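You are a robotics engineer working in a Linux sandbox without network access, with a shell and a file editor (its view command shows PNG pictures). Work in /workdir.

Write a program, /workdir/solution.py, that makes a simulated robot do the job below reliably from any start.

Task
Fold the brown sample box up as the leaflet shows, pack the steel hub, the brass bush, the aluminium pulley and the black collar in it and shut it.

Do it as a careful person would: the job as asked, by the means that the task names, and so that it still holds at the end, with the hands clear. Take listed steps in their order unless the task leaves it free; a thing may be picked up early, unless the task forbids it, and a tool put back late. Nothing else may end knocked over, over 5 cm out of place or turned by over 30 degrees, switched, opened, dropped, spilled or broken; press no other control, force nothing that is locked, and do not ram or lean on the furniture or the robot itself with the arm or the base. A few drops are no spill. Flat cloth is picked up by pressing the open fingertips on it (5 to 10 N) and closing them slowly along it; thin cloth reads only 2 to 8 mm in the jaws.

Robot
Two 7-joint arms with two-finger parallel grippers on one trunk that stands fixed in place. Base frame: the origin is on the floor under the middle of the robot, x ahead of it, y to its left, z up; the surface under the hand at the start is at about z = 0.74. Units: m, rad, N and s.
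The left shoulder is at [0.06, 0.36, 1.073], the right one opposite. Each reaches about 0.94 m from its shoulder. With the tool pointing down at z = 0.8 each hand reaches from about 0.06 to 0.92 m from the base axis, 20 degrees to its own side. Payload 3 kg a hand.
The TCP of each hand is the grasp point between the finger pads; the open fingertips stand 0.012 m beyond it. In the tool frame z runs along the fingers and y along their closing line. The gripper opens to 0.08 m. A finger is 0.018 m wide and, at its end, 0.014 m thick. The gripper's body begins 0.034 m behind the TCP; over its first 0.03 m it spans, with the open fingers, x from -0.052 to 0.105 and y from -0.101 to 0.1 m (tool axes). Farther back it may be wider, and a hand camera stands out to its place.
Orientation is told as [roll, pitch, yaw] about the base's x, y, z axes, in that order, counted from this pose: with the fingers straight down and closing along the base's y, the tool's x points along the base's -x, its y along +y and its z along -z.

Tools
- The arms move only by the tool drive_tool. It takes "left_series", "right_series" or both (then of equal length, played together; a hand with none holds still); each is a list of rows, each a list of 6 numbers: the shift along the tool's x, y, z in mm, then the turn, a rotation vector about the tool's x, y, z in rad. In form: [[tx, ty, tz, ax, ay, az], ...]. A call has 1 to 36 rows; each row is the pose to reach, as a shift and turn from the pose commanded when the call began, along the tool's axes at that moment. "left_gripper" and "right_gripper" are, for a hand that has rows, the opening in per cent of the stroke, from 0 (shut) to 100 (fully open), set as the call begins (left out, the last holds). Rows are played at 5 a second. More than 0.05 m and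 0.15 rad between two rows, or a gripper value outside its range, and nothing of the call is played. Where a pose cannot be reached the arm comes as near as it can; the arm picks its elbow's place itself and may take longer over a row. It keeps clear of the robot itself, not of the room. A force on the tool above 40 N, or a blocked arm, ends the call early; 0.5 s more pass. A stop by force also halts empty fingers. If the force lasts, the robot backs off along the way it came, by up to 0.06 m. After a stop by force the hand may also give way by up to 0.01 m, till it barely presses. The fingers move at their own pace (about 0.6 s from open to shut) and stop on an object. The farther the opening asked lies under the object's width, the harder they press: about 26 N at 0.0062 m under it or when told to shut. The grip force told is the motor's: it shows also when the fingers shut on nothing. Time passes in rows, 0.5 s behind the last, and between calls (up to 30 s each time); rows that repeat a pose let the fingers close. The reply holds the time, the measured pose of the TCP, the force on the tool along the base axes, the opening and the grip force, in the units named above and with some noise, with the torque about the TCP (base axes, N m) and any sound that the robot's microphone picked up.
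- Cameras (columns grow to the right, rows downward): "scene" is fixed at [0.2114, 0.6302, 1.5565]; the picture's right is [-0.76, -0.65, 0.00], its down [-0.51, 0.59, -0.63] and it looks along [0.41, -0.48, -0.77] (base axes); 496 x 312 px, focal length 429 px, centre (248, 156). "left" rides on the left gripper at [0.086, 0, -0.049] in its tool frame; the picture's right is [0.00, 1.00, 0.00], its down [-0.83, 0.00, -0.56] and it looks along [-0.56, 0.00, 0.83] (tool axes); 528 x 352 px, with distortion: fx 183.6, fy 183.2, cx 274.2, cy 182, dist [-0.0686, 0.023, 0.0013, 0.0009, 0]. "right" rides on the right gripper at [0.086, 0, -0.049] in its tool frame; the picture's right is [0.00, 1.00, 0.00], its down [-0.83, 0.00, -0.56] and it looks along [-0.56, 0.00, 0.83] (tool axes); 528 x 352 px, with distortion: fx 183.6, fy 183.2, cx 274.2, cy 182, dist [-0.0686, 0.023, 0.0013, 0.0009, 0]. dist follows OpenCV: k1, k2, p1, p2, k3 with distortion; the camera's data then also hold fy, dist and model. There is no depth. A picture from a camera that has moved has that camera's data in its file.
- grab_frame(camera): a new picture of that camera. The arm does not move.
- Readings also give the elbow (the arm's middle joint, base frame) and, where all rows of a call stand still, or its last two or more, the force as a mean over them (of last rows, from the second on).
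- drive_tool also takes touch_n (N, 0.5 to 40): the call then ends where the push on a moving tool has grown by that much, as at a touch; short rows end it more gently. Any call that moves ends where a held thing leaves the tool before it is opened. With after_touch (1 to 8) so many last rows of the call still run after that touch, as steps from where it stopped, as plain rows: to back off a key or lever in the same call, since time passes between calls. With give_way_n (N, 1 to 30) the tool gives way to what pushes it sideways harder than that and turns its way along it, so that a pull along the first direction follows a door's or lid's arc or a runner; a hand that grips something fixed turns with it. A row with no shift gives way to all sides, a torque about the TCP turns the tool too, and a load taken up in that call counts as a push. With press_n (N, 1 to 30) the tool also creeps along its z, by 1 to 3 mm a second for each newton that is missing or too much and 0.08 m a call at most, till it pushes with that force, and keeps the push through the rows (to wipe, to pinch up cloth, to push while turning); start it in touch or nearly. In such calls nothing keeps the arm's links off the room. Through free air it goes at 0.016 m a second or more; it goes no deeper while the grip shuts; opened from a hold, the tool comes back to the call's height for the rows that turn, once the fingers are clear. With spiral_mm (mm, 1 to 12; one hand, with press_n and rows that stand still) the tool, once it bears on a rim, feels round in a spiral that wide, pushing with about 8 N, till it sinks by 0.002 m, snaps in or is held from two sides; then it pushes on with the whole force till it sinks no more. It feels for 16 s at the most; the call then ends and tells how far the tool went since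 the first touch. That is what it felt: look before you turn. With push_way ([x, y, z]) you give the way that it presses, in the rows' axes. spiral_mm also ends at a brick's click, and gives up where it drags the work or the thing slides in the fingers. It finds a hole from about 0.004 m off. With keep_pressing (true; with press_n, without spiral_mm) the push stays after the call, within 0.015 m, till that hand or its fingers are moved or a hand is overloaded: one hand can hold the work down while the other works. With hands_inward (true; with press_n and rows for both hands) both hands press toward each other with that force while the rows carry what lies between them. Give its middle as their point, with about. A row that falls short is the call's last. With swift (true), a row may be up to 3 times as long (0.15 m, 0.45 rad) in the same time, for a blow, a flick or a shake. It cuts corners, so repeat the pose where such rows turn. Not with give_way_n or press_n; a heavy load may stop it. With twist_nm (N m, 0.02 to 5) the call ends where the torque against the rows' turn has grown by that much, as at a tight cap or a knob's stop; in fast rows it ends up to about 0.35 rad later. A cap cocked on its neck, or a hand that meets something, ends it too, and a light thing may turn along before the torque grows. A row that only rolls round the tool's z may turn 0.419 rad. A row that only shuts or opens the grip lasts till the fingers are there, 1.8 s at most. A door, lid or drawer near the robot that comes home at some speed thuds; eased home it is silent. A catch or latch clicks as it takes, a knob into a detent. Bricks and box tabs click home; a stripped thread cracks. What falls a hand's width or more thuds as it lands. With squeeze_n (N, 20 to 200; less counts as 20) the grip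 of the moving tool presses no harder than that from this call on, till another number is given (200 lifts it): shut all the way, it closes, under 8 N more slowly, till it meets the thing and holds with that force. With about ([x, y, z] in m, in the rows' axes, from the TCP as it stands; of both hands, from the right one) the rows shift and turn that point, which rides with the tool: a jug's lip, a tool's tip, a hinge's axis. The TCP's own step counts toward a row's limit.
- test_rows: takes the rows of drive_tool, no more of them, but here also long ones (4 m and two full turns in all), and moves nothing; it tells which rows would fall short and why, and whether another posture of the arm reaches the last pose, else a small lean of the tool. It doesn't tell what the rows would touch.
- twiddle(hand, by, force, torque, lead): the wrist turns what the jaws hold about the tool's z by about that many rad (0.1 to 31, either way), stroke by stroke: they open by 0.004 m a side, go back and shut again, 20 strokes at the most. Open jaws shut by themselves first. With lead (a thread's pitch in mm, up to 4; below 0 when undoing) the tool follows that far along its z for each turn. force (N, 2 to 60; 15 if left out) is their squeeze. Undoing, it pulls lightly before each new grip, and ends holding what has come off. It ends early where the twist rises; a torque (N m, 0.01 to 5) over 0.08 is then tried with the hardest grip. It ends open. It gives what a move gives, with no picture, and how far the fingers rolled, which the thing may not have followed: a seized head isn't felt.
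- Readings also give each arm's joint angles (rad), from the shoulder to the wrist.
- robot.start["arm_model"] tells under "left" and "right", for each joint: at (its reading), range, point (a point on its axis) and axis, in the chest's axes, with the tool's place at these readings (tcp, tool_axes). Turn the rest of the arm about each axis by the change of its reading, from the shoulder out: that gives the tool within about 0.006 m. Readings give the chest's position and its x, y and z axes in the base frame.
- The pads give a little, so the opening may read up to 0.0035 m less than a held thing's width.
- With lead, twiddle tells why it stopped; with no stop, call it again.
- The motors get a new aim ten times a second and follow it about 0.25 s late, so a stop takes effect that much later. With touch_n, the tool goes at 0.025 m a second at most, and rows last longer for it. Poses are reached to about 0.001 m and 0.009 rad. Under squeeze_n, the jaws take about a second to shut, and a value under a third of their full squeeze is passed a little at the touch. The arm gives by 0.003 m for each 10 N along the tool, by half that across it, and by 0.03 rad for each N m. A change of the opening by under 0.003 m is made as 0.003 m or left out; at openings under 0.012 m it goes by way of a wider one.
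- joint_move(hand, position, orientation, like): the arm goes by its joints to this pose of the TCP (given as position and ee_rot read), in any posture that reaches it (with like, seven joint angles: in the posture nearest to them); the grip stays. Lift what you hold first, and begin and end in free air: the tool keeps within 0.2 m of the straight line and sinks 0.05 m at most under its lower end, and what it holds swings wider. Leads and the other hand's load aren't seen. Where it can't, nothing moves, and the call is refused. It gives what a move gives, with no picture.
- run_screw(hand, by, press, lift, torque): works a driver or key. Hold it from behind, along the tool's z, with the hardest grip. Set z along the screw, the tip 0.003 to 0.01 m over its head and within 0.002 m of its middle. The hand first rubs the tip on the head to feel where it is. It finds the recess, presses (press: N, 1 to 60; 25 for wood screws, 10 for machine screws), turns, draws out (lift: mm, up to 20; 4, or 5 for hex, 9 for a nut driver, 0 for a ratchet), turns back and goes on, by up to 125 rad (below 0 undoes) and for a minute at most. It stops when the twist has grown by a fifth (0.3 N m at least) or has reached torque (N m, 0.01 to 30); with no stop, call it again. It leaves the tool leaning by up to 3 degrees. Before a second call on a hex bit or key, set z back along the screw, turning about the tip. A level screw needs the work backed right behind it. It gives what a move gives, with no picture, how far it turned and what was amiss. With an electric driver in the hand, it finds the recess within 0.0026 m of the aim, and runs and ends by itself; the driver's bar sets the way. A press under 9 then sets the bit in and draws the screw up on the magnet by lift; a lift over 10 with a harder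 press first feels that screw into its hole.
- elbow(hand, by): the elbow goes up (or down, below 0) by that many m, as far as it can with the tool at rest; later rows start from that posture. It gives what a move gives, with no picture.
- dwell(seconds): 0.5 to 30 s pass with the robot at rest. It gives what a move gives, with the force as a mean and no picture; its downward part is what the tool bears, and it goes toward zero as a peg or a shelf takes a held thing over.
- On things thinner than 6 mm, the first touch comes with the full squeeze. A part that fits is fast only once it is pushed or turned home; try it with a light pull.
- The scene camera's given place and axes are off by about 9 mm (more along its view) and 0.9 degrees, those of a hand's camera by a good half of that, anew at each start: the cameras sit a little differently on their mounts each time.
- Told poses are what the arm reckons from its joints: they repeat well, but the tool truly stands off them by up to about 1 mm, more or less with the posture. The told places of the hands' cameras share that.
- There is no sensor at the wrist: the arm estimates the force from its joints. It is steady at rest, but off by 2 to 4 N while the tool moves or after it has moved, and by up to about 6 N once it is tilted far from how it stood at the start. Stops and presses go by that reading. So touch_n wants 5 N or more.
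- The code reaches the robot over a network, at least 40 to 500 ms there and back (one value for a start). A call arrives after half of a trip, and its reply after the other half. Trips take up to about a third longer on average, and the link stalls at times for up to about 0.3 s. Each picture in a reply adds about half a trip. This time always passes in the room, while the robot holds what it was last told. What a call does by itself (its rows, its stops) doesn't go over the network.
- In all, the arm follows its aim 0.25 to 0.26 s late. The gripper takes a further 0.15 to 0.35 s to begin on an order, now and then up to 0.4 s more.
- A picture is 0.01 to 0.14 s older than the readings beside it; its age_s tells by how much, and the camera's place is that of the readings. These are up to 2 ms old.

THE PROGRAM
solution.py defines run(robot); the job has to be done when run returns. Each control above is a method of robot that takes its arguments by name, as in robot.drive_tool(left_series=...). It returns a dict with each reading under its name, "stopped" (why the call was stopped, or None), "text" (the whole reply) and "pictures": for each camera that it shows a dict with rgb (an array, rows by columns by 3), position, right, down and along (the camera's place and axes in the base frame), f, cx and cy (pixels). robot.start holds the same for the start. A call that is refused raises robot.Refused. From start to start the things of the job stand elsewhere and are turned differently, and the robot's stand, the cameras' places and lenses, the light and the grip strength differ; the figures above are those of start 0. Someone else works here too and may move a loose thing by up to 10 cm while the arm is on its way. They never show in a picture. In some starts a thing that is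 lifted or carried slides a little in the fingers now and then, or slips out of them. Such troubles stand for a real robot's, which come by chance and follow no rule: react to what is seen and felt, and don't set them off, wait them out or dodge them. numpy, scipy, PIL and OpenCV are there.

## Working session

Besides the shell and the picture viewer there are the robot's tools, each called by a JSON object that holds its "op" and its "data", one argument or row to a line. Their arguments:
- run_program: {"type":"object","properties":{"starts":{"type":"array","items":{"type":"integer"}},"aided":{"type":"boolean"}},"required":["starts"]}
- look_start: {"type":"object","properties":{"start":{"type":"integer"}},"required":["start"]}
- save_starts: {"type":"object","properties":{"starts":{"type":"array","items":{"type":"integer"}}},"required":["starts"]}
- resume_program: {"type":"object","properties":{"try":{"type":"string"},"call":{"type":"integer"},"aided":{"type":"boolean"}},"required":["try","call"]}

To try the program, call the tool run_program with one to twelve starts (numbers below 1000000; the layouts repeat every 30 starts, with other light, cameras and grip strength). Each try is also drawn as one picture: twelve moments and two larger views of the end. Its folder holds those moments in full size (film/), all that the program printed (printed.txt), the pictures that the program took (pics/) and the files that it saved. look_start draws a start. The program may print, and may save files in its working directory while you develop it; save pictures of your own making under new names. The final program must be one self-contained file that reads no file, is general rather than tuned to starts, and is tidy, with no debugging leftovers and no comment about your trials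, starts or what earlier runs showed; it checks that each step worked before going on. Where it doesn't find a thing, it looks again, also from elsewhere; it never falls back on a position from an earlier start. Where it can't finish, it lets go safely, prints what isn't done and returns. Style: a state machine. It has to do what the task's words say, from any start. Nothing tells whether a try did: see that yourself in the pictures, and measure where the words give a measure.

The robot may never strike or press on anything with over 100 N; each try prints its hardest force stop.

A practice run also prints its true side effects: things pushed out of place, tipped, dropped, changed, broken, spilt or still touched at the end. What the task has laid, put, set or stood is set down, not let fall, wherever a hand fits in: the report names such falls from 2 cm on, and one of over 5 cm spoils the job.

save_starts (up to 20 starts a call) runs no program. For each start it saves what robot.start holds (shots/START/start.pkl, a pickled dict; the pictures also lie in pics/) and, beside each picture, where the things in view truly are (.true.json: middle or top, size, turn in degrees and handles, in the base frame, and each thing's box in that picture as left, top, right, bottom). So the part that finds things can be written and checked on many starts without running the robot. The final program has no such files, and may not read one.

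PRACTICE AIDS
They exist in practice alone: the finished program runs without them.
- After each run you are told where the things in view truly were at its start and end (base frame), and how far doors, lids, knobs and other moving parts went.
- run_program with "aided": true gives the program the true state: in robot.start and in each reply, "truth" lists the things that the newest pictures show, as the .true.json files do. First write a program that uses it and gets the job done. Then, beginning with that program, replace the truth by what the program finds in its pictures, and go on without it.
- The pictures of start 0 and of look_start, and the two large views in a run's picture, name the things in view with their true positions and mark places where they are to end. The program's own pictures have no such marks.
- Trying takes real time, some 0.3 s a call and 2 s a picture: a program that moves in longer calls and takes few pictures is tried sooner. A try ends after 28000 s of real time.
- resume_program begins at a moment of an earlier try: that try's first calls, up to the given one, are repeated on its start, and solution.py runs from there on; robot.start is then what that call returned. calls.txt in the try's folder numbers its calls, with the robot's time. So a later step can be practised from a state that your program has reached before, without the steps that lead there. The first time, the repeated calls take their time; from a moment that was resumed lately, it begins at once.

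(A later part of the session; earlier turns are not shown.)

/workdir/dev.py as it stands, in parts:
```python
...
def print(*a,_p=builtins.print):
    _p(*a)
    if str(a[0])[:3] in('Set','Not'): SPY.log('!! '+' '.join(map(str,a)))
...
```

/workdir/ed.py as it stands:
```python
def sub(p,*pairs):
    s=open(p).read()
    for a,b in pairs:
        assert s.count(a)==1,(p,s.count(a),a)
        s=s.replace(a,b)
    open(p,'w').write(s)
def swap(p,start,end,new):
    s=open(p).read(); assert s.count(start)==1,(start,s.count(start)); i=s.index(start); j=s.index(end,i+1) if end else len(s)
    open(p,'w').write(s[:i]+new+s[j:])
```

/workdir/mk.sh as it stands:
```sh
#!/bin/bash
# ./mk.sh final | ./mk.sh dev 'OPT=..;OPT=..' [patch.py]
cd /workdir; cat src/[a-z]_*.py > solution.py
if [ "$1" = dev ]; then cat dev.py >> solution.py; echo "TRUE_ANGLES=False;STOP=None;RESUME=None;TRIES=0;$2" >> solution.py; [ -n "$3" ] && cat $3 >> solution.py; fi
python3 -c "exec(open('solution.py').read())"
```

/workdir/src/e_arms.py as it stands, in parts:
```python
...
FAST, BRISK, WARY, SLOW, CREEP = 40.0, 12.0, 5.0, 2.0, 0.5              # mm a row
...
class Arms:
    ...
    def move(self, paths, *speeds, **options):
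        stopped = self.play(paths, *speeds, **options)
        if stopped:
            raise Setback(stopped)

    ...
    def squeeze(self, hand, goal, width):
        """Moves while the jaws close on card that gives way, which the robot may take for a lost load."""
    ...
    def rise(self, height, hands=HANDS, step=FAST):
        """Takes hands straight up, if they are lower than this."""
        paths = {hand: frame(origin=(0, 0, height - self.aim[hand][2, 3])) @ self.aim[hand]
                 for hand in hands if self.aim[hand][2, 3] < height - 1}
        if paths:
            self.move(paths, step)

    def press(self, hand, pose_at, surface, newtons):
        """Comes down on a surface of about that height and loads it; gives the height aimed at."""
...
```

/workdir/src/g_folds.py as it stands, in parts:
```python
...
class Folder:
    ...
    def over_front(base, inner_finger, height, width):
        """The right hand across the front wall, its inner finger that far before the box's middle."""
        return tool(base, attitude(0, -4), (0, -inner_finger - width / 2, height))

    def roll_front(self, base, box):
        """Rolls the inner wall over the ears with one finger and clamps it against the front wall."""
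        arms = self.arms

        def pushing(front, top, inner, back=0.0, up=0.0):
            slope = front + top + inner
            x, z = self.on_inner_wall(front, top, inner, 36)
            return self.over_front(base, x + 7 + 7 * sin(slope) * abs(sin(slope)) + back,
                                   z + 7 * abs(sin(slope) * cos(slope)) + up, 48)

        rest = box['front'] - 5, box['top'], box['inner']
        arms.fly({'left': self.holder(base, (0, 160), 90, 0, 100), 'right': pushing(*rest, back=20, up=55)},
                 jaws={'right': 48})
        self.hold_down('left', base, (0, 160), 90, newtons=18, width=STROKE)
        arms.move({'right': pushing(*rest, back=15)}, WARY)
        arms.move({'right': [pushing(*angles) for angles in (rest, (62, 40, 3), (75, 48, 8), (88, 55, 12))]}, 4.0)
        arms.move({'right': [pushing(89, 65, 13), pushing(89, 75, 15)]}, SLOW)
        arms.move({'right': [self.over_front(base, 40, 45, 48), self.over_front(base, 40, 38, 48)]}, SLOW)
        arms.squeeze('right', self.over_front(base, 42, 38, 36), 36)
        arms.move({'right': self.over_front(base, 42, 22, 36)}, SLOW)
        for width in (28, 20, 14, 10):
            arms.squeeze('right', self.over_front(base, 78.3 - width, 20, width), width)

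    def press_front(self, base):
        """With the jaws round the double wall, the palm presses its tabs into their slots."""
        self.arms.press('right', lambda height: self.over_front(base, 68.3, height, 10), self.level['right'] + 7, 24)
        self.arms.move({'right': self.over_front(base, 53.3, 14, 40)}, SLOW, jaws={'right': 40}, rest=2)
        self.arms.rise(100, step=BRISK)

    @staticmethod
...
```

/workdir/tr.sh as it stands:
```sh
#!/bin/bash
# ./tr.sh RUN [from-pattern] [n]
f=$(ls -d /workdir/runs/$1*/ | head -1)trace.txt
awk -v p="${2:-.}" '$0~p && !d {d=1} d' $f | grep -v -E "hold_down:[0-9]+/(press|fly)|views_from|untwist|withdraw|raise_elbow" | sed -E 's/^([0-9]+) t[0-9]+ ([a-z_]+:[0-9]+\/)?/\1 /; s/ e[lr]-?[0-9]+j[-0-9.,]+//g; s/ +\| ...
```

```bash
cd /workdir; cat dev.py; cat src/b_box.py; cat src/a_geometry.py | head -90
```

```text
# ================================================================ dev
import pickle, os, sys, time, traceback
np.set_printoptions(precision=1, suppress=True, linewidth=220)
TN={'left side':'left side','right side':'right side','left front ear':'left front ear','right front ear':'right front ear','left back ear':'left back ear','right back ear':'right back ear','front wall':'front','wall top':'top','inner wall':'inner','back wall':'back','lid':'lid','left lid wing':'left wing','right lid wing':'right wing','lid flap':'flap'}
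SN=dict(zip(TN.values(),'Ls Rs Lf Rf Lb Rb F Top In B Lid Lw Rw Fl'.split()))
PIV={'left side':(-86.5,0),'right side':(86.5,0),'back':(0,76.6),'front':(0,-76.6)}
class Spy:
    def __init__(s,robot):
        s.r=robot; s.start=robot.start; s.Refused=robot.Refused; s.n=0; s.true=new_box(0,0,0); s.parts={}; s.pics=[]; s.clock=0; s.trace=[]; s.eat(robot.start)
    def eat(s,r):
        s.clock=r.get('clock',s.clock)
        th={t['name'].replace('brown sample box','').strip():t for t in r.get('truth',[])}
        for k,t in th.items():
            if k in TN: s.true[TN[k]]=t['now']
            if k in PARTS:
                p=np.array(t['centre'])*1000-TABLE_TOP
                if k in s.parts and np.linalg.norm(p-s.parts[k])>4: s.log(f"   {k} -> {p}")
                s.parts[k]=p
        if '' in th:
            A=[(0,0)]; B=[th['']['centre'][:2]]
            for k,t in th.items():
                if k in TN and TN[k] in PIV and 'pivot' in t: A.append(PIV[TN[k]]); B.append(t['pivot'][:2])
            if abs(s.true['back'])<1 and abs(s.true['lid'])<1:
                for k,p in (('lid',(0,124.7)),('lid flap',(0,267.7))):
                    if k in th and 'pivot' in th[k]: A.append(p); B.append(th[k]['pivot'][:2])
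            A=np.array(A,float); B=np.array(B)*1000; a=(A-A.mean(0))@[1,1j]; c=(B-B.mean(0))@[1,1j]
            y=np.degrees(np.angle((a.conj()*c).sum()+3000*np.exp(1j*np.radians(th['']['yaw'])))); o=B.mean(0)-carry(flat(0,0,y),A.mean(0))
            s.true.update(x=o[0],y=o[1],yaw=y)
        return r
    def call(s,name,kw):
        r=s.eat(getattr(s.r,name)(**kw)); s.n+=1
        if name=='grab_frame': s.pics.append((kw['camera'],r['pictures'][kw['camera']]))
        else:
            fr=[f for f in traceback.extract_stack() if f.name not in('call','drive_tool','dwell','play','move','<module>')][-2:]
            o=f"{s.n} t{s.clock:.0f} {'/'.join(f.name+':'+str(f.lineno) for f in fr)}"
            inv=np.linalg.inv(box_frame(s.true))
            for h in HANDS:
                P=inv@frame(Rotation.from_euler('xyz',r[h+'_ee_rot']).as_matrix()@DOWN,1000*np.array(r[h+'_position'])-TABLE_TOP)
                if h+'_series' in kw: o+=f" {h[0].upper()}({','.join(f'{v:.1f}' for v in carry(P,TIP))})F({','.join(f'{v:.0f}' for v in inv[:3,:3]@r[h+'_contact_force'])})w{1000*r[h+'_width']:.0f}"
                if h+'_series' in kw or kw.get('hand')==h:
                    w=carry(frame(Rotation.from_euler('xyz',r[h+'_ee_rot']).as_matrix()@DOWN,1000*np.array(r[h+'_position'])),(0,0,-210))[:2]-SHOULDER[h]; sw=(1000*np.array(r[h+'_elbow'][:2])-SHOULDER[h])@unit(bearing(w)+90)
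                    if abs(sw)>60 and (fr[-1].name=='fly' or name=='elbow') or name=='elbow': o+=f" e{h[0]}{sw:.0f}j{r[h+'_joint angles'][0]:.1f},{r[h+'_joint angles'][2]:.1f}"
            ex=[l for l in r['text'].splitlines() if ('heard' in l or ':' not in l[:45]) and 'joints allow' not in l]
            if any('short by' in l for l in ex) or name=='joint_move': ex=[l[-90:] for l in ex]+[str(np.round(r[h+'_joint angles'],1)) for h in HANDS]
            s.log(o+' | '+s.angles(True)+' '+' '.join(ex)[:200]+(' STOP '+r['stopped'][:110] if r['stopped'] else ''))
        return r
    last={}
    def angles(s,changed=False):
        ks=[k for k in SN if (abs(s.true[k]-s.last.get(k,0))>0.8 if changed else abs(s.true[k])>1.5)]
        if changed: s.last.update({k:s.true[k] for k in ks})
        return ' '.join(f"{SN[k]}{s.true[k]:.0f}" for k in ks)
    def log(s,t):
        with open('trace.txt','a') as f: f.write(t+'\n')
    def drive_tool(s,**kw): return s.call('drive_tool',kw)
    def dwell(s,**kw): return s.call('dwell',kw)
    def grab_frame(s,**kw): return s.call('grab_frame',kw)
    def __getattr__(s,name): return lambda **kw: s.call(name,kw)
def say(t):
    SPY.log(f'# [{SPY.n}] '+t)
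    if t[:2] in('==','en'): print(f'[{SPY.n}] {t}')
_locate=locate; REC=[]
def locate(views,box,creases=()):
    t=time.time(); out,fit=_locate(views,box,creases); T=SPY.true
    REC.append(dict(kind='locate',n=SPY.n,pics=[v.raw for v in views],cams={h:(c.balance,c.mount) for h,c in JOB.cameras.items()},prior=dict(box),creases=creases,true=dict(T),parts=dict(SPY.parts)))
    if AIDED:
        e=np.linalg.inv(box_frame(T))@box_frame(out)
        say(f"look err({e[0,3]:.1f},{e[1,3]:.1f},{bearing(e[:,0]):.1f}) fit{fit:.2f} "+' '.join(f"{SN[k]}{T[k]:.0f}{out[k]-T[k]:+.0f}" for k in creases))
        if TRUE_ANGLES:
            out={**out,**{k:T[k] for k in CREASES}}
            if apart(e,TABLE)[0]>2.5 or fit<.5: out,fit=refine(views,{**out,**{k:T[k] for k in POSE}},POSE); fit=max(fit,.6)
    else: say(f"look ({out['x']:.0f},{out['y']:.0f},{out['yaw']:.1f}) fit{fit:.2f} "+' '.join(f"{SN[k]}{out[k]:.0f}" for k in creases))
    return out,fit
_fit_part=fit_part
def fit_part(view,place,span,floor=0.0):
    out=_fit_part(view,place,span,floor)
    REC.append(dict(kind='part',n=SPY.n,pics=[view.raw],cams={h:(c.balance,c.mount) for h,c in JOB.cameras.items()},place=place,span=span,floor=floor,true=dict(SPY.true),parts=dict(SPY.parts)))
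    say(f"part {out and out[0]} {out and (out[1]-SPY.parts.get(out[0],np.zeros(3))[:2])}"); return out
_spot=spot_parts
def spot_parts(views,box,bench):
    out=_spot(views,box,bench)
    say('spots '+' '.join(f"{min(np.linalg.norm(p-q[:2]) for q in SPY.parts.values()):.0f}" if SPY.parts else str(p) for p in out)); return out
class DevJob(Job):
    def view(self,hand):
        v=Job.view(self,hand); v.raw=SPY.pics.pop(); return v
    def calibrate(self):
        n=len(REC); vs=[]; old=self.view
        self.view=lambda h: (vs.append(old(h)),vs[-1])[1]
        try: Job.calibrate(self)
        finally: del self.view; REC.append(dict(kind='calib',n=SPY.n,pics=[v.raw for v in vs],true=dict(SPY.true),prior=dict(self.box),parts=dict(SPY.parts)))
        e=np.linalg.inv(box_frame(SPY.true))@self.base
        say(f"calib err({e[0,3]:.1f},{e[1,3]:.1f},{bearing(e[:,0]):.2f}) {[c.mount for c in self.cameras.values()]}".replace('array',''))
def wrap(name):
    def f(self):
        st=dict(box=self.box,bench=self.bench and vars(self.bench),places=list(self.places.values()),cams={h:(c.balance,c.mount) for h,c in self.cameras.items()},level=self.folder.level,state=name,true=SPY.true,parts=SPY.parts,aim=self.arms.aim,extra={k:v for k,v in vars(self).items() if k not in('robot','arms','folder','cameras','box','bench','places')})
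        pickle.dump(st,open(f'state_{SPY.n}.pkl','wb')); say(f"== {name} {SPY.angles()}"+(f" {np.array(st['places'])[:,:2].tolist()}" if name=='lay_blank' else ''))
        if name==STOP: return None
        return getattr(Job,name)(self)
    return f
for k in Job.STEPS: setattr(DevJob,k,wrap(k))
import builtins
def print(*a,_p=builtins.print):
    _p(*a)
    if str(a[0])[:3] in('Set','Not'): SPY.log('!! '+' '.join(map(str,a)))
def run(robot):
    global SPY,JOB,AIDED
    AIDED='truth' in robot.start; SPY=Spy(robot); JOB=DevJob(SPY); state='survey'
    if RESUME:
        st=pickle.load(open(f'/workdir/runs/{RESUME[0]}/state_{RESUME[1]}.pkl','rb')); SPY.n=RESUME[1]; AIDED=True
        JOB.box=st['box']; JOB.bench=Bench.__new__(Bench); vars(JOB.bench).update(st['bench']); JOB.places=dict(zip((TRAY_STAGE,LID_STAGE),st['places'])); vars(JOB).update(st['extra'])
        for h,(b,m) in st['cams'].items(): JOB.cameras[h].balance=b; JOB.cameras[h].mount=m
        JOB.folder.level=st['level']; state=st['state']; SPY.true=st['true']; SPY.parts=st['parts']; JOB.arms.aim=st['aim']
    if TRIES: Job.TRIES=TRIES
    try: JOB.run(state)
    finally:
        say('end '+SPY.angles()+f" clicks{JOB.arms.clicks} "+' '.join(str(carry(np.linalg.inv(box_frame(SPY.true)),p)) for p in SPY.parts.values())); pickle.dump(REC,open('rec.pkl','wb'))
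# ---------------------------------------------------------------- the box

CARD = 3.0                       # thickness; the creases lie half way through it
HALF_X, HALF_Y = 86.5, 76.6      # the creases round the base
WALL, WALL_TOP, INNER = 48.1, 6.7, 47.7
SIDE, WING, FLAP, LID = 48.5, 38.8, 38.8, 143.0
EAR_Y, WING_X = 73.2, 82.2
LID_Y = HALF_Y + WALL
FLAP_Y = LID_Y + LID
INNER_Y = LID_Y + WALL_TOP


def mirrored(half):
    """A whole outline from its right half."""
    return half + [(-x, y) for x, y in reversed(half)]


def panel_table():
    """name: (parent, a point of the crease, bearing from it across the panel, outline when flat)"""
    panels = {
        'base': (None, (0, 0), 0, mirrored([(HALF_X, -HALF_Y), (HALF_X, HALF_Y)])),
        'front': ('base', (0, -HALF_Y), -90, mirrored([(86.5, -LID_Y), (86.5, -HALF_Y)])),
        'top': ('front', (0, -LID_Y), -90, mirrored([(83.7, -INNER_Y), (84, -LID_Y)])),
        'inner': ('top', (0, -INNER_Y), -90, mirrored([(81.3, -177.7), (83.7, -INNER_Y)])),
        'back': ('base', (0, HALF_Y), 90, mirrored([(86.5, HALF_Y), (86.5, LID_Y)])),
        'lid': ('back', (0, LID_Y), 90, mirrored([(WING_X, LID_Y), (WING_X, FLAP_Y)])),
        'flap': ('lid', (0, FLAP_Y), 90, mirrored([(77.5, FLAP_Y), (65.5, 306.8)])),
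    }
    paired = {
        'side': ('base', (HALF_X, 0), 0, [(HALF_X, -EAR_Y), (134.7, -EAR_Y), (134.7, EAR_Y), (HALF_X, EAR_Y)]),
        'front ear': ('side', (0, -EAR_Y), -90, [(90, -133), (122.5, -133), (132.7, -113.5), (132.7, -EAR_Y), (90, -EAR_Y)]),
        'back ear': ('side', (0, EAR_Y), 90, [(90, EAR_Y), (132.7, EAR_Y), (132.7, 109), (122.5, 129.2), (90, 129.2)]),
        'wing': ('lid', (WING_X, 0), 0, [(WING_X, 130.5), (93, 134), (104, 144), (114, 158), (121.7, 173),
                                         (121.7, 244.5), (WING_X, 261)]),
    }
    for hand, sign in zip(HANDS, (-1, 1)):
        for name, (parent, (x, y), across, outline) in paired.items():
            panels[f'{hand} {name}'] = (f'{hand} {parent}' if parent in paired else parent, (sign * x, y),
                                        across if sign > 0 else 180 - across,
                                        [(sign * u, v) for u, v in outline[::sign]])
    return panels


PANELS = panel_table()
POSE = ('x', 'y', 'yaw')
CREASES = tuple(PANELS)[1:]


def new_box(x, y, yaw):
    """A box is a dict of its pose and of the angle of each crease, 0 when flat."""
    return dict(zip(POSE, (x, y, yaw)), **dict.fromkeys(CREASES, 0.0))


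def box_frame(box):
    return flat(box['x'], box['y'], box['yaw'])


def panel_frames(box):
    """For each panel the frame that takes its flat outline to where it is now."""
    frames = {'base': box_frame(box)}
    for name in CREASES:
        parent, crease, across, _ = PANELS[name]
        frames[name] = frames[parent] @ pivot(np.array([*crease, CARD / 2]),
                                              (sin(across), -cos(across), 0), box[name])
    return np.array(list(frames.values()))


def edge_samples(spacing=7.0):
    """Points along the upper and lower rims of all panels: (panel number, point, direction)."""
    samples = []
    for number, (*_, outline) in enumerate(PANELS.values()):
        for start, end in zip(np.array(outline), np.roll(outline, -1, axis=0)):
            length = np.linalg.norm(end - start)
            count = max(1, int(length / spacing))
            samples += [(number, (*(start + (k + 0.5) / count * (end - start)), z), (*(end - start) / length, 0))
                        for k in range(count) for z in (0, CARD)]
    return map(np.array, zip(*samples))


def half_spaces(outline):
    """A panel as rows (normal, offset): inside it, normal . point + offset <= 0."""
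    corners = np.array(outline)
    normals = (np.roll(corners, -1, axis=0) - corners)[:, ::-1] * (1, -1)
    rows = [(*normal, 0, -normal @ corner) for normal, corner in zip(normals, corners)]
    return np.array(rows + [(0, 0, -1, 0), (0, 0, 1, -CARD)])


EDGE_PANEL, EDGE_POINT, EDGE_WAY = edge_samples()
SOLIDS = [half_spaces(outline) for *_, outline in PANELS.values()]
CORNERS = [np.array([(x, y, z) for x, y in outline for z in (0, CARD)]) for *_, outline in PANELS.values()]


def edge_points(frames, chosen=slice(None)):
    own = frames[EDGE_PANEL[chosen]]
    return np.einsum('nij,nj->ni', own[:, :3, :3], EDGE_POINT[chosen]) + own[:, :3, 3]


def first_hit(frames, eye, points):
    """How far behind each point the ray from the eye through it first meets card (inf: never)."""
    reach = np.linalg.norm(points - eye, axis=1)
    ways = (points - eye) / reach[:, None]
    nearest = np.full(len(points), np.inf)
    for matrix, solid in zip(frames, SOLIDS):
        planes = solid @ np.linalg.inv(matrix)
        rate = ways @ planes[:, :3].T + 1e-12
        crossing = -(planes[:, :3] @ eye + planes[:, 3]) / rate
        enter = np.where(rate < 0, crossing, 0).max(axis=1)
        leave = np.where(rate > 0, crossing, np.inf).min(axis=1)
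        nearest = np.where(enter < leave, np.minimum(nearest, enter), nearest)
    return nearest - reach


"""Folds the sample box, packs the four turned parts in it and shuts it.

Lengths are in mm, angles in degrees and forces in N. The table frame is the base frame
raised to the table top. The box frame lies under the middle of the box's base, with x
toward its right side and y toward its lid. The job itself is the state machine `Job`.
"""
import cv2
import numpy as np
from scipy.optimize import least_squares
from scipy.spatial.transform import Rotation

HANDS = ('left', 'right')
OTHER = {'left': 'right', 'right': 'left'}
TABLE_TOP = np.array([0.0, 0.0, 740.0])
X, Y, Z = np.eye(3)
TABLE = np.eye(4)


class Setback(Exception):
    """A step did not go as planned; it may be tried again after a fresh look."""


# ---------------------------------------------------------------- geometry

def sin(angle):
    return np.sin(np.radians(angle))


def cos(angle):
    return np.cos(np.radians(angle))


def unit(angle):
    return np.array([cos(angle), sin(angle)])


def bearing(vector):
    return np.degrees(np.arctan2(vector[1], vector[0]))


def spin(axis, angle):
    """Rotation matrix about a unit axis."""
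    cross = np.array([[0, -axis[2], axis[1]], [axis[2], 0, -axis[0]], [-axis[1], axis[0], 0]])
    return np.eye(3) + sin(angle) * cross + (1 - cos(angle)) * cross @ cross


def frame(rotation=np.eye(3), origin=(0, 0, 0)):
    matrix = np.eye(4)
    matrix[:3, :3], matrix[:3, 3] = rotation, origin
    return matrix


def flat(x, y, yaw=0.0):
    """A frame that lies on the table."""
    return frame(spin(Z, yaw), (x, y, 0))


def pivot(point, axis, angle):
    """The motion that turns space about an axis through a point."""
    rotation = spin(axis, angle)
    return frame(rotation, point - rotation @ point)


def carry(matrix, points):
    """Applies a frame to points in space, or to points on the table."""
    points = np.asarray(points, float)
    size = points.shape[-1]
    return points @ matrix[:size, :size].T + matrix[:size, 3]


def apart(first, second):
    """Distance and angle between two poses."""
    turn = Rotation.from_matrix(first[:3, :3].T @ second[:3, :3]).magnitude()
    return np.linalg.norm(first[:3, 3] - second[:3, 3]), np.degrees(turn)


def between(first, second, share):
    turn = Rotation.from_matrix(first[:3, :3].T @ second[:3, :3]).as_rotvec()
    return frame(first[:3, :3] @ Rotation.from_rotvec(share * turn).as_matrix(),
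                 first[:3, 3] + share * (second[:3, 3] - first[:3, 3]))
```

```bash
cd /workdir; ./tr.sh 093 "^\[250\]" 70 200; grep -n "def latch" -A60 steps.py | head -120
```

```text
# [225] look err(0.1,0.9,0.1) fit0.82 F0+1 Top0-4 In-0-1
226 fly:633 L(-126.1,0.8,79.9)F(1,-0,-0)w70 R(125.5,0.5,80.1)F(-1,1,1)w70
227 set_sides:984 L(-113.9,1.1,35.6)F(-1,-0,-0)w70 R(114.2,0.9,36.7)F(-0,0,0)w70
228 set_sides:985 L(-102.4,0.2,35.5)F(-0,-2,-0)w70 R(103.1,1.3,36.8)F(1,2,-0)w70 | Ls84 Rs83 
229 set_sides:986 L(-125.7,0.8,90.0)F(2,-1,-2)w70 R(125.9,0.6,90.5)F(-0,1,-1)w70
230 fly:633 L(0.7,160.6,99.3)F(0,-2,-1)w70 R(0.0,-194.2,99.9)F(-2,2,0)w70
237 fly:633 R(0.8,-194.9,30.0)F(-1,0,2)w80
238 feel_edge:899 R(0.8,-194.6,4.9)F(0,1,3)w80
239 feel_edge:900 R(0.7,-194.2,1.3)F(-0,1,7)w80
240 slide:893 R(0.7,-194.4,1.8)F(-1,2,2)w80
241 slide:893 R(0.8,-190.6,1.6)F(-2,-4,4)w80
242 slide:893 R(0.8,-190.2,1.8)F(-1,-8,3)w80
243 raise_front:1035 R(-0.1,-190.4,2.7)F(0,-6,5)w80 | F1 
244 raise_front:1037 R(0.4,-154.1,69.8)F(-1,-3,-1)w80 | F27 Top24 In14 
245 raise_front:1039 R(0.2,-128.7,73.3)F(-2,-3,1)w80 | Top50 In10 B4 
246 wait:571
247 raise_front:1039 R(-0.2,-107.0,73.5)F(-0,-4,1)w80 | F57 Top31 In1 B6 
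248 wait:571
249 raise_front:1041 R(-0.2,-170.2,99.5)F(0,1,-1)w80 | F30 Top26 B-0 
250 rise:689 L(-1.3,160.1,87.7)F(0,-0,-1)w80
# [250] == lock_front Ls84 Rs83 Lf85 Rf84 Lb84 Rb84 F30 Top26
# [253] look err(0.2,1.5,0.1) fit0.69 F30+1 Top26-12 In1+11
254 fly:633 L(-0.0,161.2,99.6)F(1,-1,-0)w80 R(0.8,-201.1,112.8)F(-1,1,1)w48
261 roll_front:1063 R(0.6,-196.8,57.4)F(-1,1,1)w48
262 roll_front:1064 R(0.4,-72.2,73.7)F(-1,-4,2)w47 | Lf104 Rf102 F92 Top58 In10 B3 
263 roll_front:1065 R(0.5,-65.3,56.0)F(-0,-4,8)w47 | In30 B-0 
264 roll_front:1066 R(0.2,-61.7,39.2)F(-1,2,5)w48 | Lf94 Rf94 F90 Top56 In60 
265 squeeze:677 R(0.1,-58.6,39.5)F(-1,-0,4)w37 | Top57 
266 roll_front:1068 R(0.4,-59.1,24.2)F(-1,-2,8)w37 | Ls86 Lf93 Rf93 In80 
267 squeeze:677 R(-0.1,-63.3,21.3)F(-1,-0,6)w28 | In92 
268 squeeze:677 R(0.2,-68.7,20.1)F(-1,1,1)w18 | Lf90 Rf90 Top58 In106  STOP stopped in row 4 (right hand): the held thing left the tool; the commanded pose is now the measured one
269 squeeze:677 R(0.1,-68.2,20.2)F(-1,1,2)w20 | Lf90 Rf90 F89 Top56 
270 squeeze:677 R(0.3,-71.5,20.4)F(-1,3,-0)w13 | Top58 In115  STOP stopped in row 4 (right hand): the held thing left the tool; the commanded pose is now the measured one
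271 squeeze:677 R(0.1,-71.4,20.2)F(-1,2,0)w13
272 squeeze:677 R(0.3,-73.1,20.0)F(-1,2,0)w9 | F91 Top59 In121  STOP stopped in row 3 (right hand): the held thing left the tool; the commanded pose is now the measured one
273 squeeze:677 R(0.2,-73.3,20.0)F(-1,2,0)w9
274 press:693 R(0.4,-73.1,19.9)F(-3,-5,18)w9
275 press:695 R(0.0,-72.9,18.2)F(-3,-7,29)w9 | Top60 In119 
276 press_front:1075 R(-0.1,-60.9,10.7)F(-0,1,3)w40 | Ls88 F85 Top42 In93 B-1  STOP stopped in row 3 (right hand): the force on the tool passed its limit at 40 N 
!! Setback while locking the inner wall: stopped in row 3 (right hand): the force on the tool passed its limit at 40 N 
!! Not done: locking the inner wall, folding the wings, folding the flap, folding the back wall up, packing the parts, shutting the lid
# [281] end Ls88 Rs86 Lf86 Rf85 Lb84 Rb84 F52 Top34 In70 clicks0 [ 185.7 -162.2   10. ] [ 116.5 -319.7   10. ] [ 163.4 -263.3   10. ] [  30.1 -332.5    8. ]awk: warning: escape sequence `\[' treated as plain `['
awk: warning: escape sequence `\]' treated as plain `]'
```

```bash
cd /workdir; grep -n "^def " steps.py; ls runs | tail -15
```

```text
3:def parts(b):
6:def freeaz(P,name,p):
12:def park(b,name,xy):
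21:def drag(b,G):
28:def look(b):
30:def turn(b,**goal):
41:def force(b,h): return b.F[:3,:3].T@b.r[h+'_contact_force']
42:def lift_side(b,s,top=36,N=12,lean=1):
61:def lift_side(b,s,top=38,N=9):
84:def lift_side(b,s,top=38,N=9,lean=2,up=4):
112:def angs(b): return ' '.join(f"{k}{ang(b.r,k)}" for k in 'Ls Rs Lf Rf Lb Rb F Top In B Lid Lw Rw Fl'.split() if ang(b.r,k) is not None and abs(ang(b.r,k))>0.9)
113:def sides(b,top=140,wait=20):
126:def hold(b,h,F,az,x,y,depth=7):
130:def ears(b,sy,top=145,wait=10):
143:def look(b,c='scene'):
145:def ears(b,sy,top=148,wait=10):
162:def walk(b,w,E,hinge,L,top,N=9,lean=2,up=4,v=0,k='F'):
188:def chain(f,t,i,r,off=1.5):
192:def walk(b,w,E,e0,N=9,lean=2,up=4,v=0,k='F',grip=100):
215:def front_up(b):
228:def roll(b):
247:def carry(b,G,az=0):
254:def wing(b,s):
266:def wings(b,top=150,wait=10):
279:def lift(b,w,E,hinge,L,k,grip=100,N=12,up=5,top=48,lean=2):
309:def press(b,h,Hd):
312:def RW(E,x,z,lam=40,off=9): return tip(E,ori(180,lam),[x,0,z],(off,0,12))
313:def prebend(b,top=45):
329:def rampfold(b,w,h,E,hinge,Hd,k,top=165,wait=10):
346:def wings2(b,top=165,ss=(-1,1)):
351:def flap2(b,top=165):
355:def split(M):
359:def turn(b,**goal):
366:def RC(E,x,z,lam=20): return tip(E,ori(0,lam),[x,0,z],(-9,0,12))
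367:def rampfold(b,w,h,E,hinge,Hd,k,top=55,wait=2):
384:def wings2(b,ss=(-1,1)):
389:def flap2(b,top=170):
393:def lift(b,w,E,hinge,L,k,grip=100,N=11,up=5,top=48,lean=-0.5,g=5,cyc=2):
419:def wings1(b):
428:def wings(b,top=160,wait=10):
444:def flap(b,top=170,wait=10):
460:def lidpt(B,L,s,off=1.5):
463:def raise_lid(b,top=25,wait=10):
479:def pack(b):
492:def shut(b):
502:def shut(b):
518:def pack(b,names):
530:def wings(b,top=160,wait=10):
544:def flap(b,top=170,wait=10):
558:def pack(b,names):
570:def shut(b):
593:def LP(E,B,L,s,off=1.5):
597:def raise_lid(b,top=12,wait=10):
613:def flappt(B,L,f,d,off=1.5):
616:def shut(b):
634:def shut2(b):
646:def shut(b):
663:def servo(b,n=2,step=0.001,**goal):
671:def shut(b):
087_start4
088_start1
088_start10
088_start13
088_start4
088_start5
089_start1
089_start10
089_start13
089_start16
089_start4
090_start13
091_start13
092_start13
093_start13
```

```bash
cd /workdir; for r in 049 051; do f=$(ls -d runs/$r*/ | head -1); echo $f; tail -22 $f/printed.txt | cut -c1-230; done
```

```text
runs/049_start13/
[406.7] a L(1.3,159.6,2.7)F[-4,0,19] R(-0.2,-74.7,71.4)F[-4,-6,6] | box[0.525,0.053,0.743] y-25.0 t1 Top=46.6 In=18.9 F=91.7 B=1.2 Lf=98.8 Rf=98.8 Rb=82.9 Lb=84.0
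[409.6] b L(1.4,159.9,2.7)F[-2,0,18] R(-0.2,-66.3,55.7)F[-2,-3,12] | box[0.525,0.053,0.741] y-25.0 t0 Top=45.9 In=44.5 F=91.4 Lf=97.9 Rf=97.9 Rb=82.9 Lb=84.0
[411.1] c L(1.4,159.9,2.7)F[-2,0,18] R(-0.2,-63.7,48.9)F[-3,0,13] | box[0.525,0.053,0.741] y-25.0 t0 Top=39.8 In=64.1 F=91.1 Lf=96.1 Rf=96.1 Rb=82.9 Lb=84.0
[412.6] d L(1.4,159.9,2.7)F[-3,0,18] R(-0.7,-64.0,40.5)F[-1,0,7] | box[0.525,0.053,0.741] y-25.0 t0 Top=50.2 In=66.9 F=90.8 Lf=94.3 Rf=94.3 Rb=82.9 Lb=84.0
[414.1] e L(1.4,159.9,2.7)F[-3,0,18] R(-0.7,-60.7,38.6)F[0,-1,4] | box[0.525,0.053,0.742] y-25.0 t0 In=67.5 Top=55.7 F=87.5 Lf=90.3 Rf=90.3 Rb=82.9 Lb=84.0 Ls=85.1
[416.4] f L(1.4,159.9,2.7)F[-3,0,18] R(-0.9,-60.2,22.6)F[-1,1,6] | box[0.525,0.053,0.741] y-25.0 t0 In=81.2 F=88.1 Top=59.9 Lf=90.0 Rf=90.0 Rb=82.9 Lb=84.0 Ls=86.3
[418.6] w28 0.0282 0.9 L(1.6,160.0,2.7)F[-3,1,18] R(-1.3,-64.8,20.2)F[0,2,3] | box[0.525,0.053,0.742] y-25.0 t0 In=92.8 F=88.0 Top=60.0 Lf=89.4 Rf=89.4 Rb=82.9 Lb=84.0 Ls=87.3
[420.0] w20 0.0208 2.4 L(1.6,160.0,2.7)F[-3,1,19] R(-0.9,-68.2,19.6)F[2,6,0] | box[0.525,0.053,0.742] y-25.0 t0 In=102.3 F=88.8 Top=60.3 Lf=89.5 Rf=89.5 Rb=82.9 Lb=84.0
[421.5] w14 0.0146 1.8 L(1.6,159.8,2.7)F[-3,0,19] R(-0.7,-70.0,20.2)F[3,6,0] | box[0.525,0.053,0.742] y-25.0 t1 In=109.7 F=89.5 Top=61.1 Lf=89.6 Rf=89.6 Rb=82.9 Lb=84.0
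[423.7] w9 0.0104 2.6 L(2.1,158.8,2.7)F[-2,0,18] R(-0.5,-73.6,19.7)F[3,8,-1] | box[0.525,0.052,0.743] y-25.0 t0 In=118.8 F=90.5 Top=60.5 Lid=1.8 Lf=90.0 B=-1.6 Rf=90.0 Rb=82.9 Lb=84.0
[425.2] shut 0.009 26.9 L(2.2,158.6,2.7)F[-2,0,18] R(-0.5,-73.4,19.1)F[0,7,2] | box[0.525,0.052,0.743] y-25.0 t0 In=119.0 F=90.5 Top=60.5 Lid=1.4 Lf=90.0 B=-1.4 Rf=90.0 Rb=82.9 Lb=84.0
[428.5] rest L(0.3,159.0,80.8)F[1,-1,-1] R(-0.7,-73.5,99.7)F[-1,1,0] | box[0.524,0.05,0.742] y-25.0 t0 In=67.4 Top=34.4 F=52.4 Lf=82.9 Rf=82.7 Lb=83.7 Rb=82.6 Ls=83.8
runs/051_start13/
left_position: [0.5934, 0.1961, 0.7548]
left_ee_rot: [0.0, 0.0, -2.015]
left_contact_force: [-0.6, -0.3, 16.9]
left_ft_torque: [0.15, 0.29, 0.09]
left_width: 0.08
left_finger_force: 0.2
left_joint angles: [0.017, 0.632, 0.246, 2.131, -0.361, 0.419, -1.466]
left_elbow: [0.3109, 0.335, 1.2809]
right_position: [0.4917, -0.0124, 0.7594]
right_ee_rot: [-0.002, 0.068, 2.702]
right_contact_force: [-4.6, -0.7, 28.1]
right_ft_torque: [-0.06, 0.27, -0.11]
right_width: 0.0106
right_finger_force: 4.5
right_joint angles: [-0.002, 0.738, 0.63, 2.107, -0.962, 0.572, -1.349]
right_elbow: [0.322, -0.312, 1.2621]
right joints allow a turn about the tool's z of: [4.712, -2.443]
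chest position: [-0.001, -0.0002, 1.073]
chest axes: [[1.0, 0.0, 0.0009], [0.0, 1.0, 0.0001], [-0.0009, -0.0001, 1.0]]
[438.6] shut 0.0094 27.0 L(0.9,159.1,2.8)F[0,0,16] R(-2.0,-73.3,7.3)F[-5,-3,30] | box[0.525,0.052,0.742] y-25.0 t0 F=89.9 In=98.4 Top=82.2 Rf=89.6 Rb=82.9 Lb=84.0 Ls=88.9 Rs=88.9
SHORT 10 left 0.0086 0.003 1 [-0.054, 0.454, 0.333, 2.189, -0.283, 0.539, -1.524]
[441.4] rest L(-0.8,159.3,74.4)F[0,-1,0] R(-1.9,-74.2,98.6)F[-1,3,0] | box[0.525,0.053,0.742] y-25.0 t0 Top=81.7 In=97.4 F=89.5 Rf=89.6 Lb=84.0 Rb=82.9 Ls=88.9 Rs=88.9
```

```bash
cd /workdir; f=runs/051_start13; grep -E "^\[" $f/printed.txt | cut -c1-210 | head -20; ls $f; grep -n "width\|heard" $f/printed.txt | grep -v left_ | head -20; sed -n 228,246p steps.py | cut -c1-220
```

```text
[428.8] 0.0101 1.5 L(0.8,159.0,2.8)F[-2,0,17] R(-2.0,-73.9,10.5)F[1,6,3] | box[0.525,0.052,0.742] y-25.0 t0 F=90.5 In=119.4 Top=60.1 Lid=1.1 B=-1.4 Rf=90.0 Rb=82.9 Lb=84.0 Ls=88.0 Rs=88.0
[431.1] 0.0098 0.8 L(0.8,159.0,2.8)F[-2,0,18] R(-2.1,-73.2,9.2)F[-1,4,12] | box[0.525,0.052,0.742] y-25.0 t0 F=90.4 In=117.8 Top=61.4 Rf=89.9 Rb=82.9 Lb=84.0 Ls=88.0 Rs=88.0
[433.0] 0.0096 1.6 L(0.9,159.1,2.8)F[-1,0,18] R(-2.2,-73.1,8.5)F[-2,2,15] | box[0.525,0.052,0.742] y-25.0 t0 F=90.2 In=109.6 Top=70.0 Rf=89.8 Rb=82.9 Lb=84.0 Ls=88.4 Rs=88.4
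[434.2] 0.0101 3.4 L(0.9,159.1,2.8)F[-1,0,17] R(-2.1,-72.8,7.9)F[-2,2,20] | box[0.525,0.052,0.742] y-25.0 t0 F=89.9 In=103.6 Top=75.7 Rf=89.6 Rb=82.9 Lb=84.0 Ls=88.6 Rs=88.6
[435.5] 0.0102 3.1 L(0.9,159.1,2.8)F[-1,0,17] R(-2.1,-72.8,7.4)F[-4,0,23] | box[0.525,0.052,0.742] y-25.0 t0 F=89.6 In=98.7 Top=80.6 Rf=89.6 Rb=82.9 Lb=84.0 Ls=88.8 Rs=88.8 heard: click, click
[436.8] 0.0106 4.5 L(0.9,159.1,2.8)F[-1,0,17] R(-2.1,-72.9,7.4)F[-5,-1,28] | box[0.525,0.052,0.742] y-25.0 t0 F=89.7 In=98.4 Top=80.6 Rf=89.7 Rb=82.9 Lb=84.0 Ls=88.8 Rs=88.8
[438.6] shut 0.0094 27.0 L(0.9,159.1,2.8)F[0,0,16] R(-2.0,-73.3,7.3)F[-5,-3,30] | box[0.525,0.052,0.742] y-25.0 t0 F=89.9 In=98.4 Top=82.2 Rf=89.6 Rb=82.9 Lb=84.0 Ls=88.9 Rs=88.9
[441.4] rest L(-0.8,159.3,74.4)F[0,-1,0] R(-1.9,-74.2,98.6)F[-1,3,0] | box[0.525,0.053,0.742] y-25.0 t0 Top=81.7 In=97.4 F=89.5 Rf=89.6 Lb=84.0 Rb=82.9 Ls=88.9 Rs=88.9
calls.txt
film
film.png
pics
printed.txt
solution.py
5:[435.5] 0.0102 3.1 L(0.9,159.1,2.8)F[-1,0,17] R(-2.1,-72.8,7.4)F[-4,0,23] | box[0.525,0.052,0.742] y-25.0 t0 F=89.6 In=98.7 Top=80.6 Rf=89.6 Rb=82.9 Lb=84.0 Ls=88.8 Rs=88.8 heard: click, click
20:right_width: 0.0106
def roll(b):
    F=b.F; az=0
    def S(oA,z,w): return tip(F,ori(az,-4),[0,-(oA+w/2),z])
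    def face(f,t,i,r=36,w=48):
        p=chain(f,t,i,r); a=f+t+i; return S(p[0]+7+7*sn(a)*abs(sn(a)),p[1]+7*abs(sn(a)*cs(a)),w)
    p=chain(50,33,1,34)
    turn(b,left=tip(F,ori(90),[0,160,80]),right=S(p[0]+34,120,48))
    Hd=hold(b,'left',F,90,0,160)
    b.air(right=S(p[0]+30,p[1],48),right_gripper=60)
    b.go(right=[face(52,33,2),face(62,40,3),face(75,50,8),face(88,58,12)],step=0.004); lg(b,'a')
    b.go(right=[face(90,65,13),face(90,75,15)],step=0.002); lg(b,'b')
    b.go(right=[S(40,45,48)],step=0.002); lg(b,'c')
    b.go(right=[S(40,38,48)],step=0.002); lg(b,'d')
    b.go(right=[S(42,38,36)],right_gripper=45,step=0.002,hold=2); lg(b,'e')
    b.go(right=[S(42,22,36)],step=0.002); lg(b,'f')
    for w in (28,20,14,9):
        b.go(right=[S(78.1-w,20,w)],right_gripper=w/0.8,step=0.002,hold=2); lg(b,f"w{w} {b.r['right_width']} {b.r['right_finger_force']}")
    b.go(right=[S(68.5,20,9.6)],right_gripper=0,hold=3); lg(b,f"shut {b.r['right_width']} {b.r['right_finger_force']}")
    b.go(right=[S(68.5,20,9.6)],right_gripper=50,hold=3); b.go(right=S(68.5,100,9.6),left=[Hd(80)]); lg(b,'rest')
```

```bash
cd /workdir; cat > /tmp/e.py <<'EOF'
from ed import *
sub('src/g_folds.py',
("""        for width in (28, 20, 14, 10):
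            arms.squeeze('right', self.over_front(base, 78.3 - width, 20, width), width)
""","""        for width in (28, 20, 15):
            arms.squeeze('right', self.over_front(base, 78.3 - width, 20, width), width)
"""),
("""        self.arms.press('right', lambda height: self.over_front(base, 68.3, height, 10), self.level['right'] + 7, 24)
        self.arms.move({'right': self.over_front(base, 53.3, 14, 40)}, SLOW, jaws={'right': 40}, rest=2)
        self.arms.rise(100, step=BRISK)
""","""        arms, clicks, level = self.arms, self.arms.clicks, self.level['right']

        def at(height, width=10.5):
            return self.over_front(base, 78.3 - width, height, width)

        arms.move({'right': at(level + 13, 15)}, SLOW)
        width = 11.5
        for _ in range(6):
            arms.squeeze('right', at(level + 13), width)
            print('try', width, arms.width('right'), arms.reading['right_finger_force'])
            if arms.reading['right_finger_force'] > 7:
                width += 0.7
                continue
            arms.press('right', at, level + 7, 26)
            print('pressed', arms.width('right'), arms.reading['right_finger_force'], arms.clicks)
            arms.move({'right': at(level + 13)}, SLOW)
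            if arms.clicks > clicks:
                break
            width -= 0.7
        arms.move({'right': at(level + 15, 30)}, SLOW, jaws={'right': 36}, rest=2)
        arms.rise(100, step=BRISK)
"""))
EOF
python3 /tmp/e.py; ./mk.sh dev 'TRUE_ANGLES=True;TRIES=1;RESUME=("093_start13",250)'
```

```text
(no output)
```

{"op": "resume_program", "data": {
  "try": "093_start13",
  "call": 250,
  "aided": true
}}

```text
start 13: the program ran to its end; ended at 690 s after 32 calls; force stops 0; side effects: sample box front is still touched; sample box inner is still touched; picture: runs/094_start13/film.png
truly, at the start (base frame, m): brown sample box middle [0.508, 0.151, 0.741], turned 0.0 degrees; steel hub middle [0.575, -0.122, 0.75], turned 137.0 degrees; brown sample box inside top [0.508, 0.153, 0.743], turned 0.0 degrees; brass bush middle [0.431, -0.043, 0.75], turned -177.0 degrees; aluminium pulley middle [0.55, -0.251, 0.75], turned -21.0 degrees; black collar middle [0.46, -0.185, 0.748], turned 71.0 degrees; brown sample box back wall middle [0.508, 0.252, 0.741], turned to -0.0 degrees (shut 90.0, open 0.0); brown sample box right back ear middle [0.618, 0.252, 0.741], turned to 0.0 degrees (shut 90.0, open 0.0); brown sample box right side middle [0.619, 0.152, 0.741], turned to 0.0 degrees (shut 90.0, open 0.0); brown sample box lid middle [0.508, 0.348, 0.741], turned to 0.0 degrees (shut 90.0, open 0.0); brown sample box right lid wing middle [0.608, 0.351, 0.741], turned to 0.0 degrees (shut 90.0, open 0.0); brown sample box left back ear middle [0.398, 0.251, 0.741], turned to 0.0 degrees (shut 90.0, open 0.0); brown sample box left side middle [0.398, 0.151, 0.741], turned to 0.0 degrees (shut 90.0, open 0.0); brown sample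 box left lid wing middle [0.407, 0.35, 0.741], turned to 0.0 degrees (shut 90.0, open 0.0); brown sample box front wall middle [0.509, 0.051, 0.741], turned to -0.0 degrees (shut 90.0, open 0.0); brown sample box right front ear middle [0.619, 0.049, 0.741], turned to -0.0 degrees (shut 90.0, open 0.0)
truly, at the end (base frame, m): brown sample box middle [0.498, -0.034, 0.844], turned -24.0 degrees; steel hub middle [0.612, -0.168, 0.75], turned 136.0 degrees; brown sample box inside top [0.499, -0.032, 0.845], turned -24.0 degrees; brass bush middle [0.484, -0.283, 0.75], turned 163.0 degrees; aluminium pulley middle [0.55, -0.251, 0.75], turned -21.0 degrees; black collar middle [0.4, -0.259, 0.748], turned 71.0 degrees; brown sample box front wall middle [0.472, -0.092, 0.894], turned to 88.2 degrees (shut 90.0, open 0.0); brown sample box inner wall middle [0.478, -0.078, 0.895], turned to 103.3 degrees (shut 90.0, open 0.0); brown sample box wall top middle [0.476, -0.082, 0.918], turned to 53.9 degrees (shut 90.0, open 0.0); brown sample box left front ear middle [0.42, -0.065, 0.893], turned to 89.5 degrees (shut 90.0, open 0.0); brown sample box right front ear middle [0.526, -0.112, 0.893], turned to 89.5 degrees (shut 90.0, open 0.0); brown sample box left side middle [0.422, 0.01, 0.867], turned to 88.3 degrees (shut 90.0, open 0.0); brown sample box right side middle [0.581, -0.062, 0.867], turned to 88.2 degrees (shut 90.0, open 0.0); brown sample box lid flap middle [0.608, 0.213, 0.748], turned to 0.0 degrees (shut 90.0, open 0.0); brown sample box left back ear middle [0.475, 0.064, 0.841], turned to 84.2 degrees (shut 90.0, open 0.0); brown sample box right back ear middle [0.586, 0.014, 0.841], turned to 84.2 degrees (shut 90.0, open 0.0)
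truly, parts that move: brown sample box back wall turns from 90 (shut) to 0 (open) degrees: -0 at the start, -0.1 to 6 on the way, 0.8 at the end; brown sample box right back ear turns from 90 (shut) to 0 (open) degrees: 0 at the start, 0 to 84.5 on the way, 84.2 at the end; brown sample box right side turns from 90 (shut) to 0 (open) degrees: 0 at the start, 0 to 88.2 on the way, 88.2 at the end; brown sample box lid turns from 90 (shut) to 0 (open) degrees: 0 at the start, 0 to 0.9 on the way, 0.6 at the end; brown sample box right lid wing turns from 90 (shut) to 0 (open) degrees: 0 at the start, 0 to 0.1 on the way, 0.1 at the end; brown sample box left back ear turns from 90 (shut) to 0 (open) degrees: 0 at the start, 0 to 84.6 on the way, 84.2 at the end; brown sample box left side turns from 90 (shut) to 0 (open) degrees: 0 at the start, 0 to 88.3 on the way, 88.3 at the end; brown sample box left lid wing turns from 90 (shut) to 0 (open) degrees: 0 at the start, 0 to 0.1 on the way, 0.1 at the end
[250] == lock_front Ls84 Rs83 Lf85 Rf84 Lb84 Rb84 F30 Top26
try 11.5 11.4 2.2
pressed 12.8 6.3 0
Setback while locking the inner wall: stopped in row 8 (right hand): the held thing left the tool; the commanded pose is now the measured one
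Not done: locking the inner wall, folding the wings, folding the flap, folding the back wall up, packing the parts, shutting the lid
[282] end Ls88 Rs88 Lf90 Rf90 Lb84 Rb84 F88 Top54 In103 clicks0 [158.7 -73.8  10. ] [  88.7 -231.    10. ] [ 135.9 -174.9   10. ] [   2.2 -243.4    8. ]
```

```bash
cd /workdir; ./tr.sh 094 "squeeze" 110 170
```

```text
263 squeeze:677 R(0.3,-58.6,39.2)F(-0,-2,6)w37 | Ls86 Top58 
264 roll_front:1068 R(0.6,-59.0,23.7)F(-0,-3,8)w37 | Lf93 Rf93 In80 
265 squeeze:677 R(0.2,-63.2,21.9)F(-1,-1,6)w28 | Ls87 In90 
266 squeeze:677 R(0.4,-69.2,20.6)F(-2,0,2)w18 | Lf90 Rf90 Top59 In105  STOP stopped in row 4 (right hand): the held thing left the tool; the commanded pose is now the mea
267 squeeze:677 R(0.4,-68.8,20.6)F(-1,1,2)w20 | Lf90 Rf90 F89 Top57 
268 squeeze:677 R(0.2,-71.3,20.0)F(-1,2,1)w14 | Top58 In114  STOP stopped in row 3 (right hand): the held thing left the tool; the commanded pose is now the measured one
269 squeeze:677 R(0.4,-71.1,20.1)F(-1,2,0)w14
270 press_front:1079 R(0.6,-70.8,15.1)F(-0,-0,5)w14 | F90 Top57 In116 
271 squeeze:677 R(-0.1,-72.3,13.8)F(-0,2,2)w11 | In119 
272 press:693 R(0.7,-72.1,13.1)F(-1,1,4)w12
273 press:695 R(1.2,-71.8,9.6)F(-1,-1,8)w12
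274 press:701 R(0.8,-71.7,9.2)F(-1,-2,19)w12 | Top62 In114 
275 press:701 R(0.4,-71.9,8.6)F(-2,-4,24)w13 | Top68 In107 
276 press:701 R(0.4,-71.8,8.4)F(-2,-4,25)w13 | Top69 In106 
277 press_front:1089 R(0.8,-72.0,13.1)F(-0,1,-1)w11 | Top66 In111 Lid1  STOP stopped in row 8 (right hand): the held thing left the tool; the commanded pose is now the me
!! Setback while locking the inner wall: stopped in row 8 (right hand): the held thing left the tool; the commanded pose is now the measured one
!! Not done: locking the inner wall, folding the wings, folding the flap, folding the back wall up, packing the parts, shutting the lid
# [282] end Ls88 Rs88 Lf90 Rf90 Lb84 Rb84 F88 Top54 In103 clicks0 [158.7 -73.8  10. ] [  88.7 -231.    10. ] [ 135.9 -174.9   10. ] [   2.2 -243.4    8. ]
```

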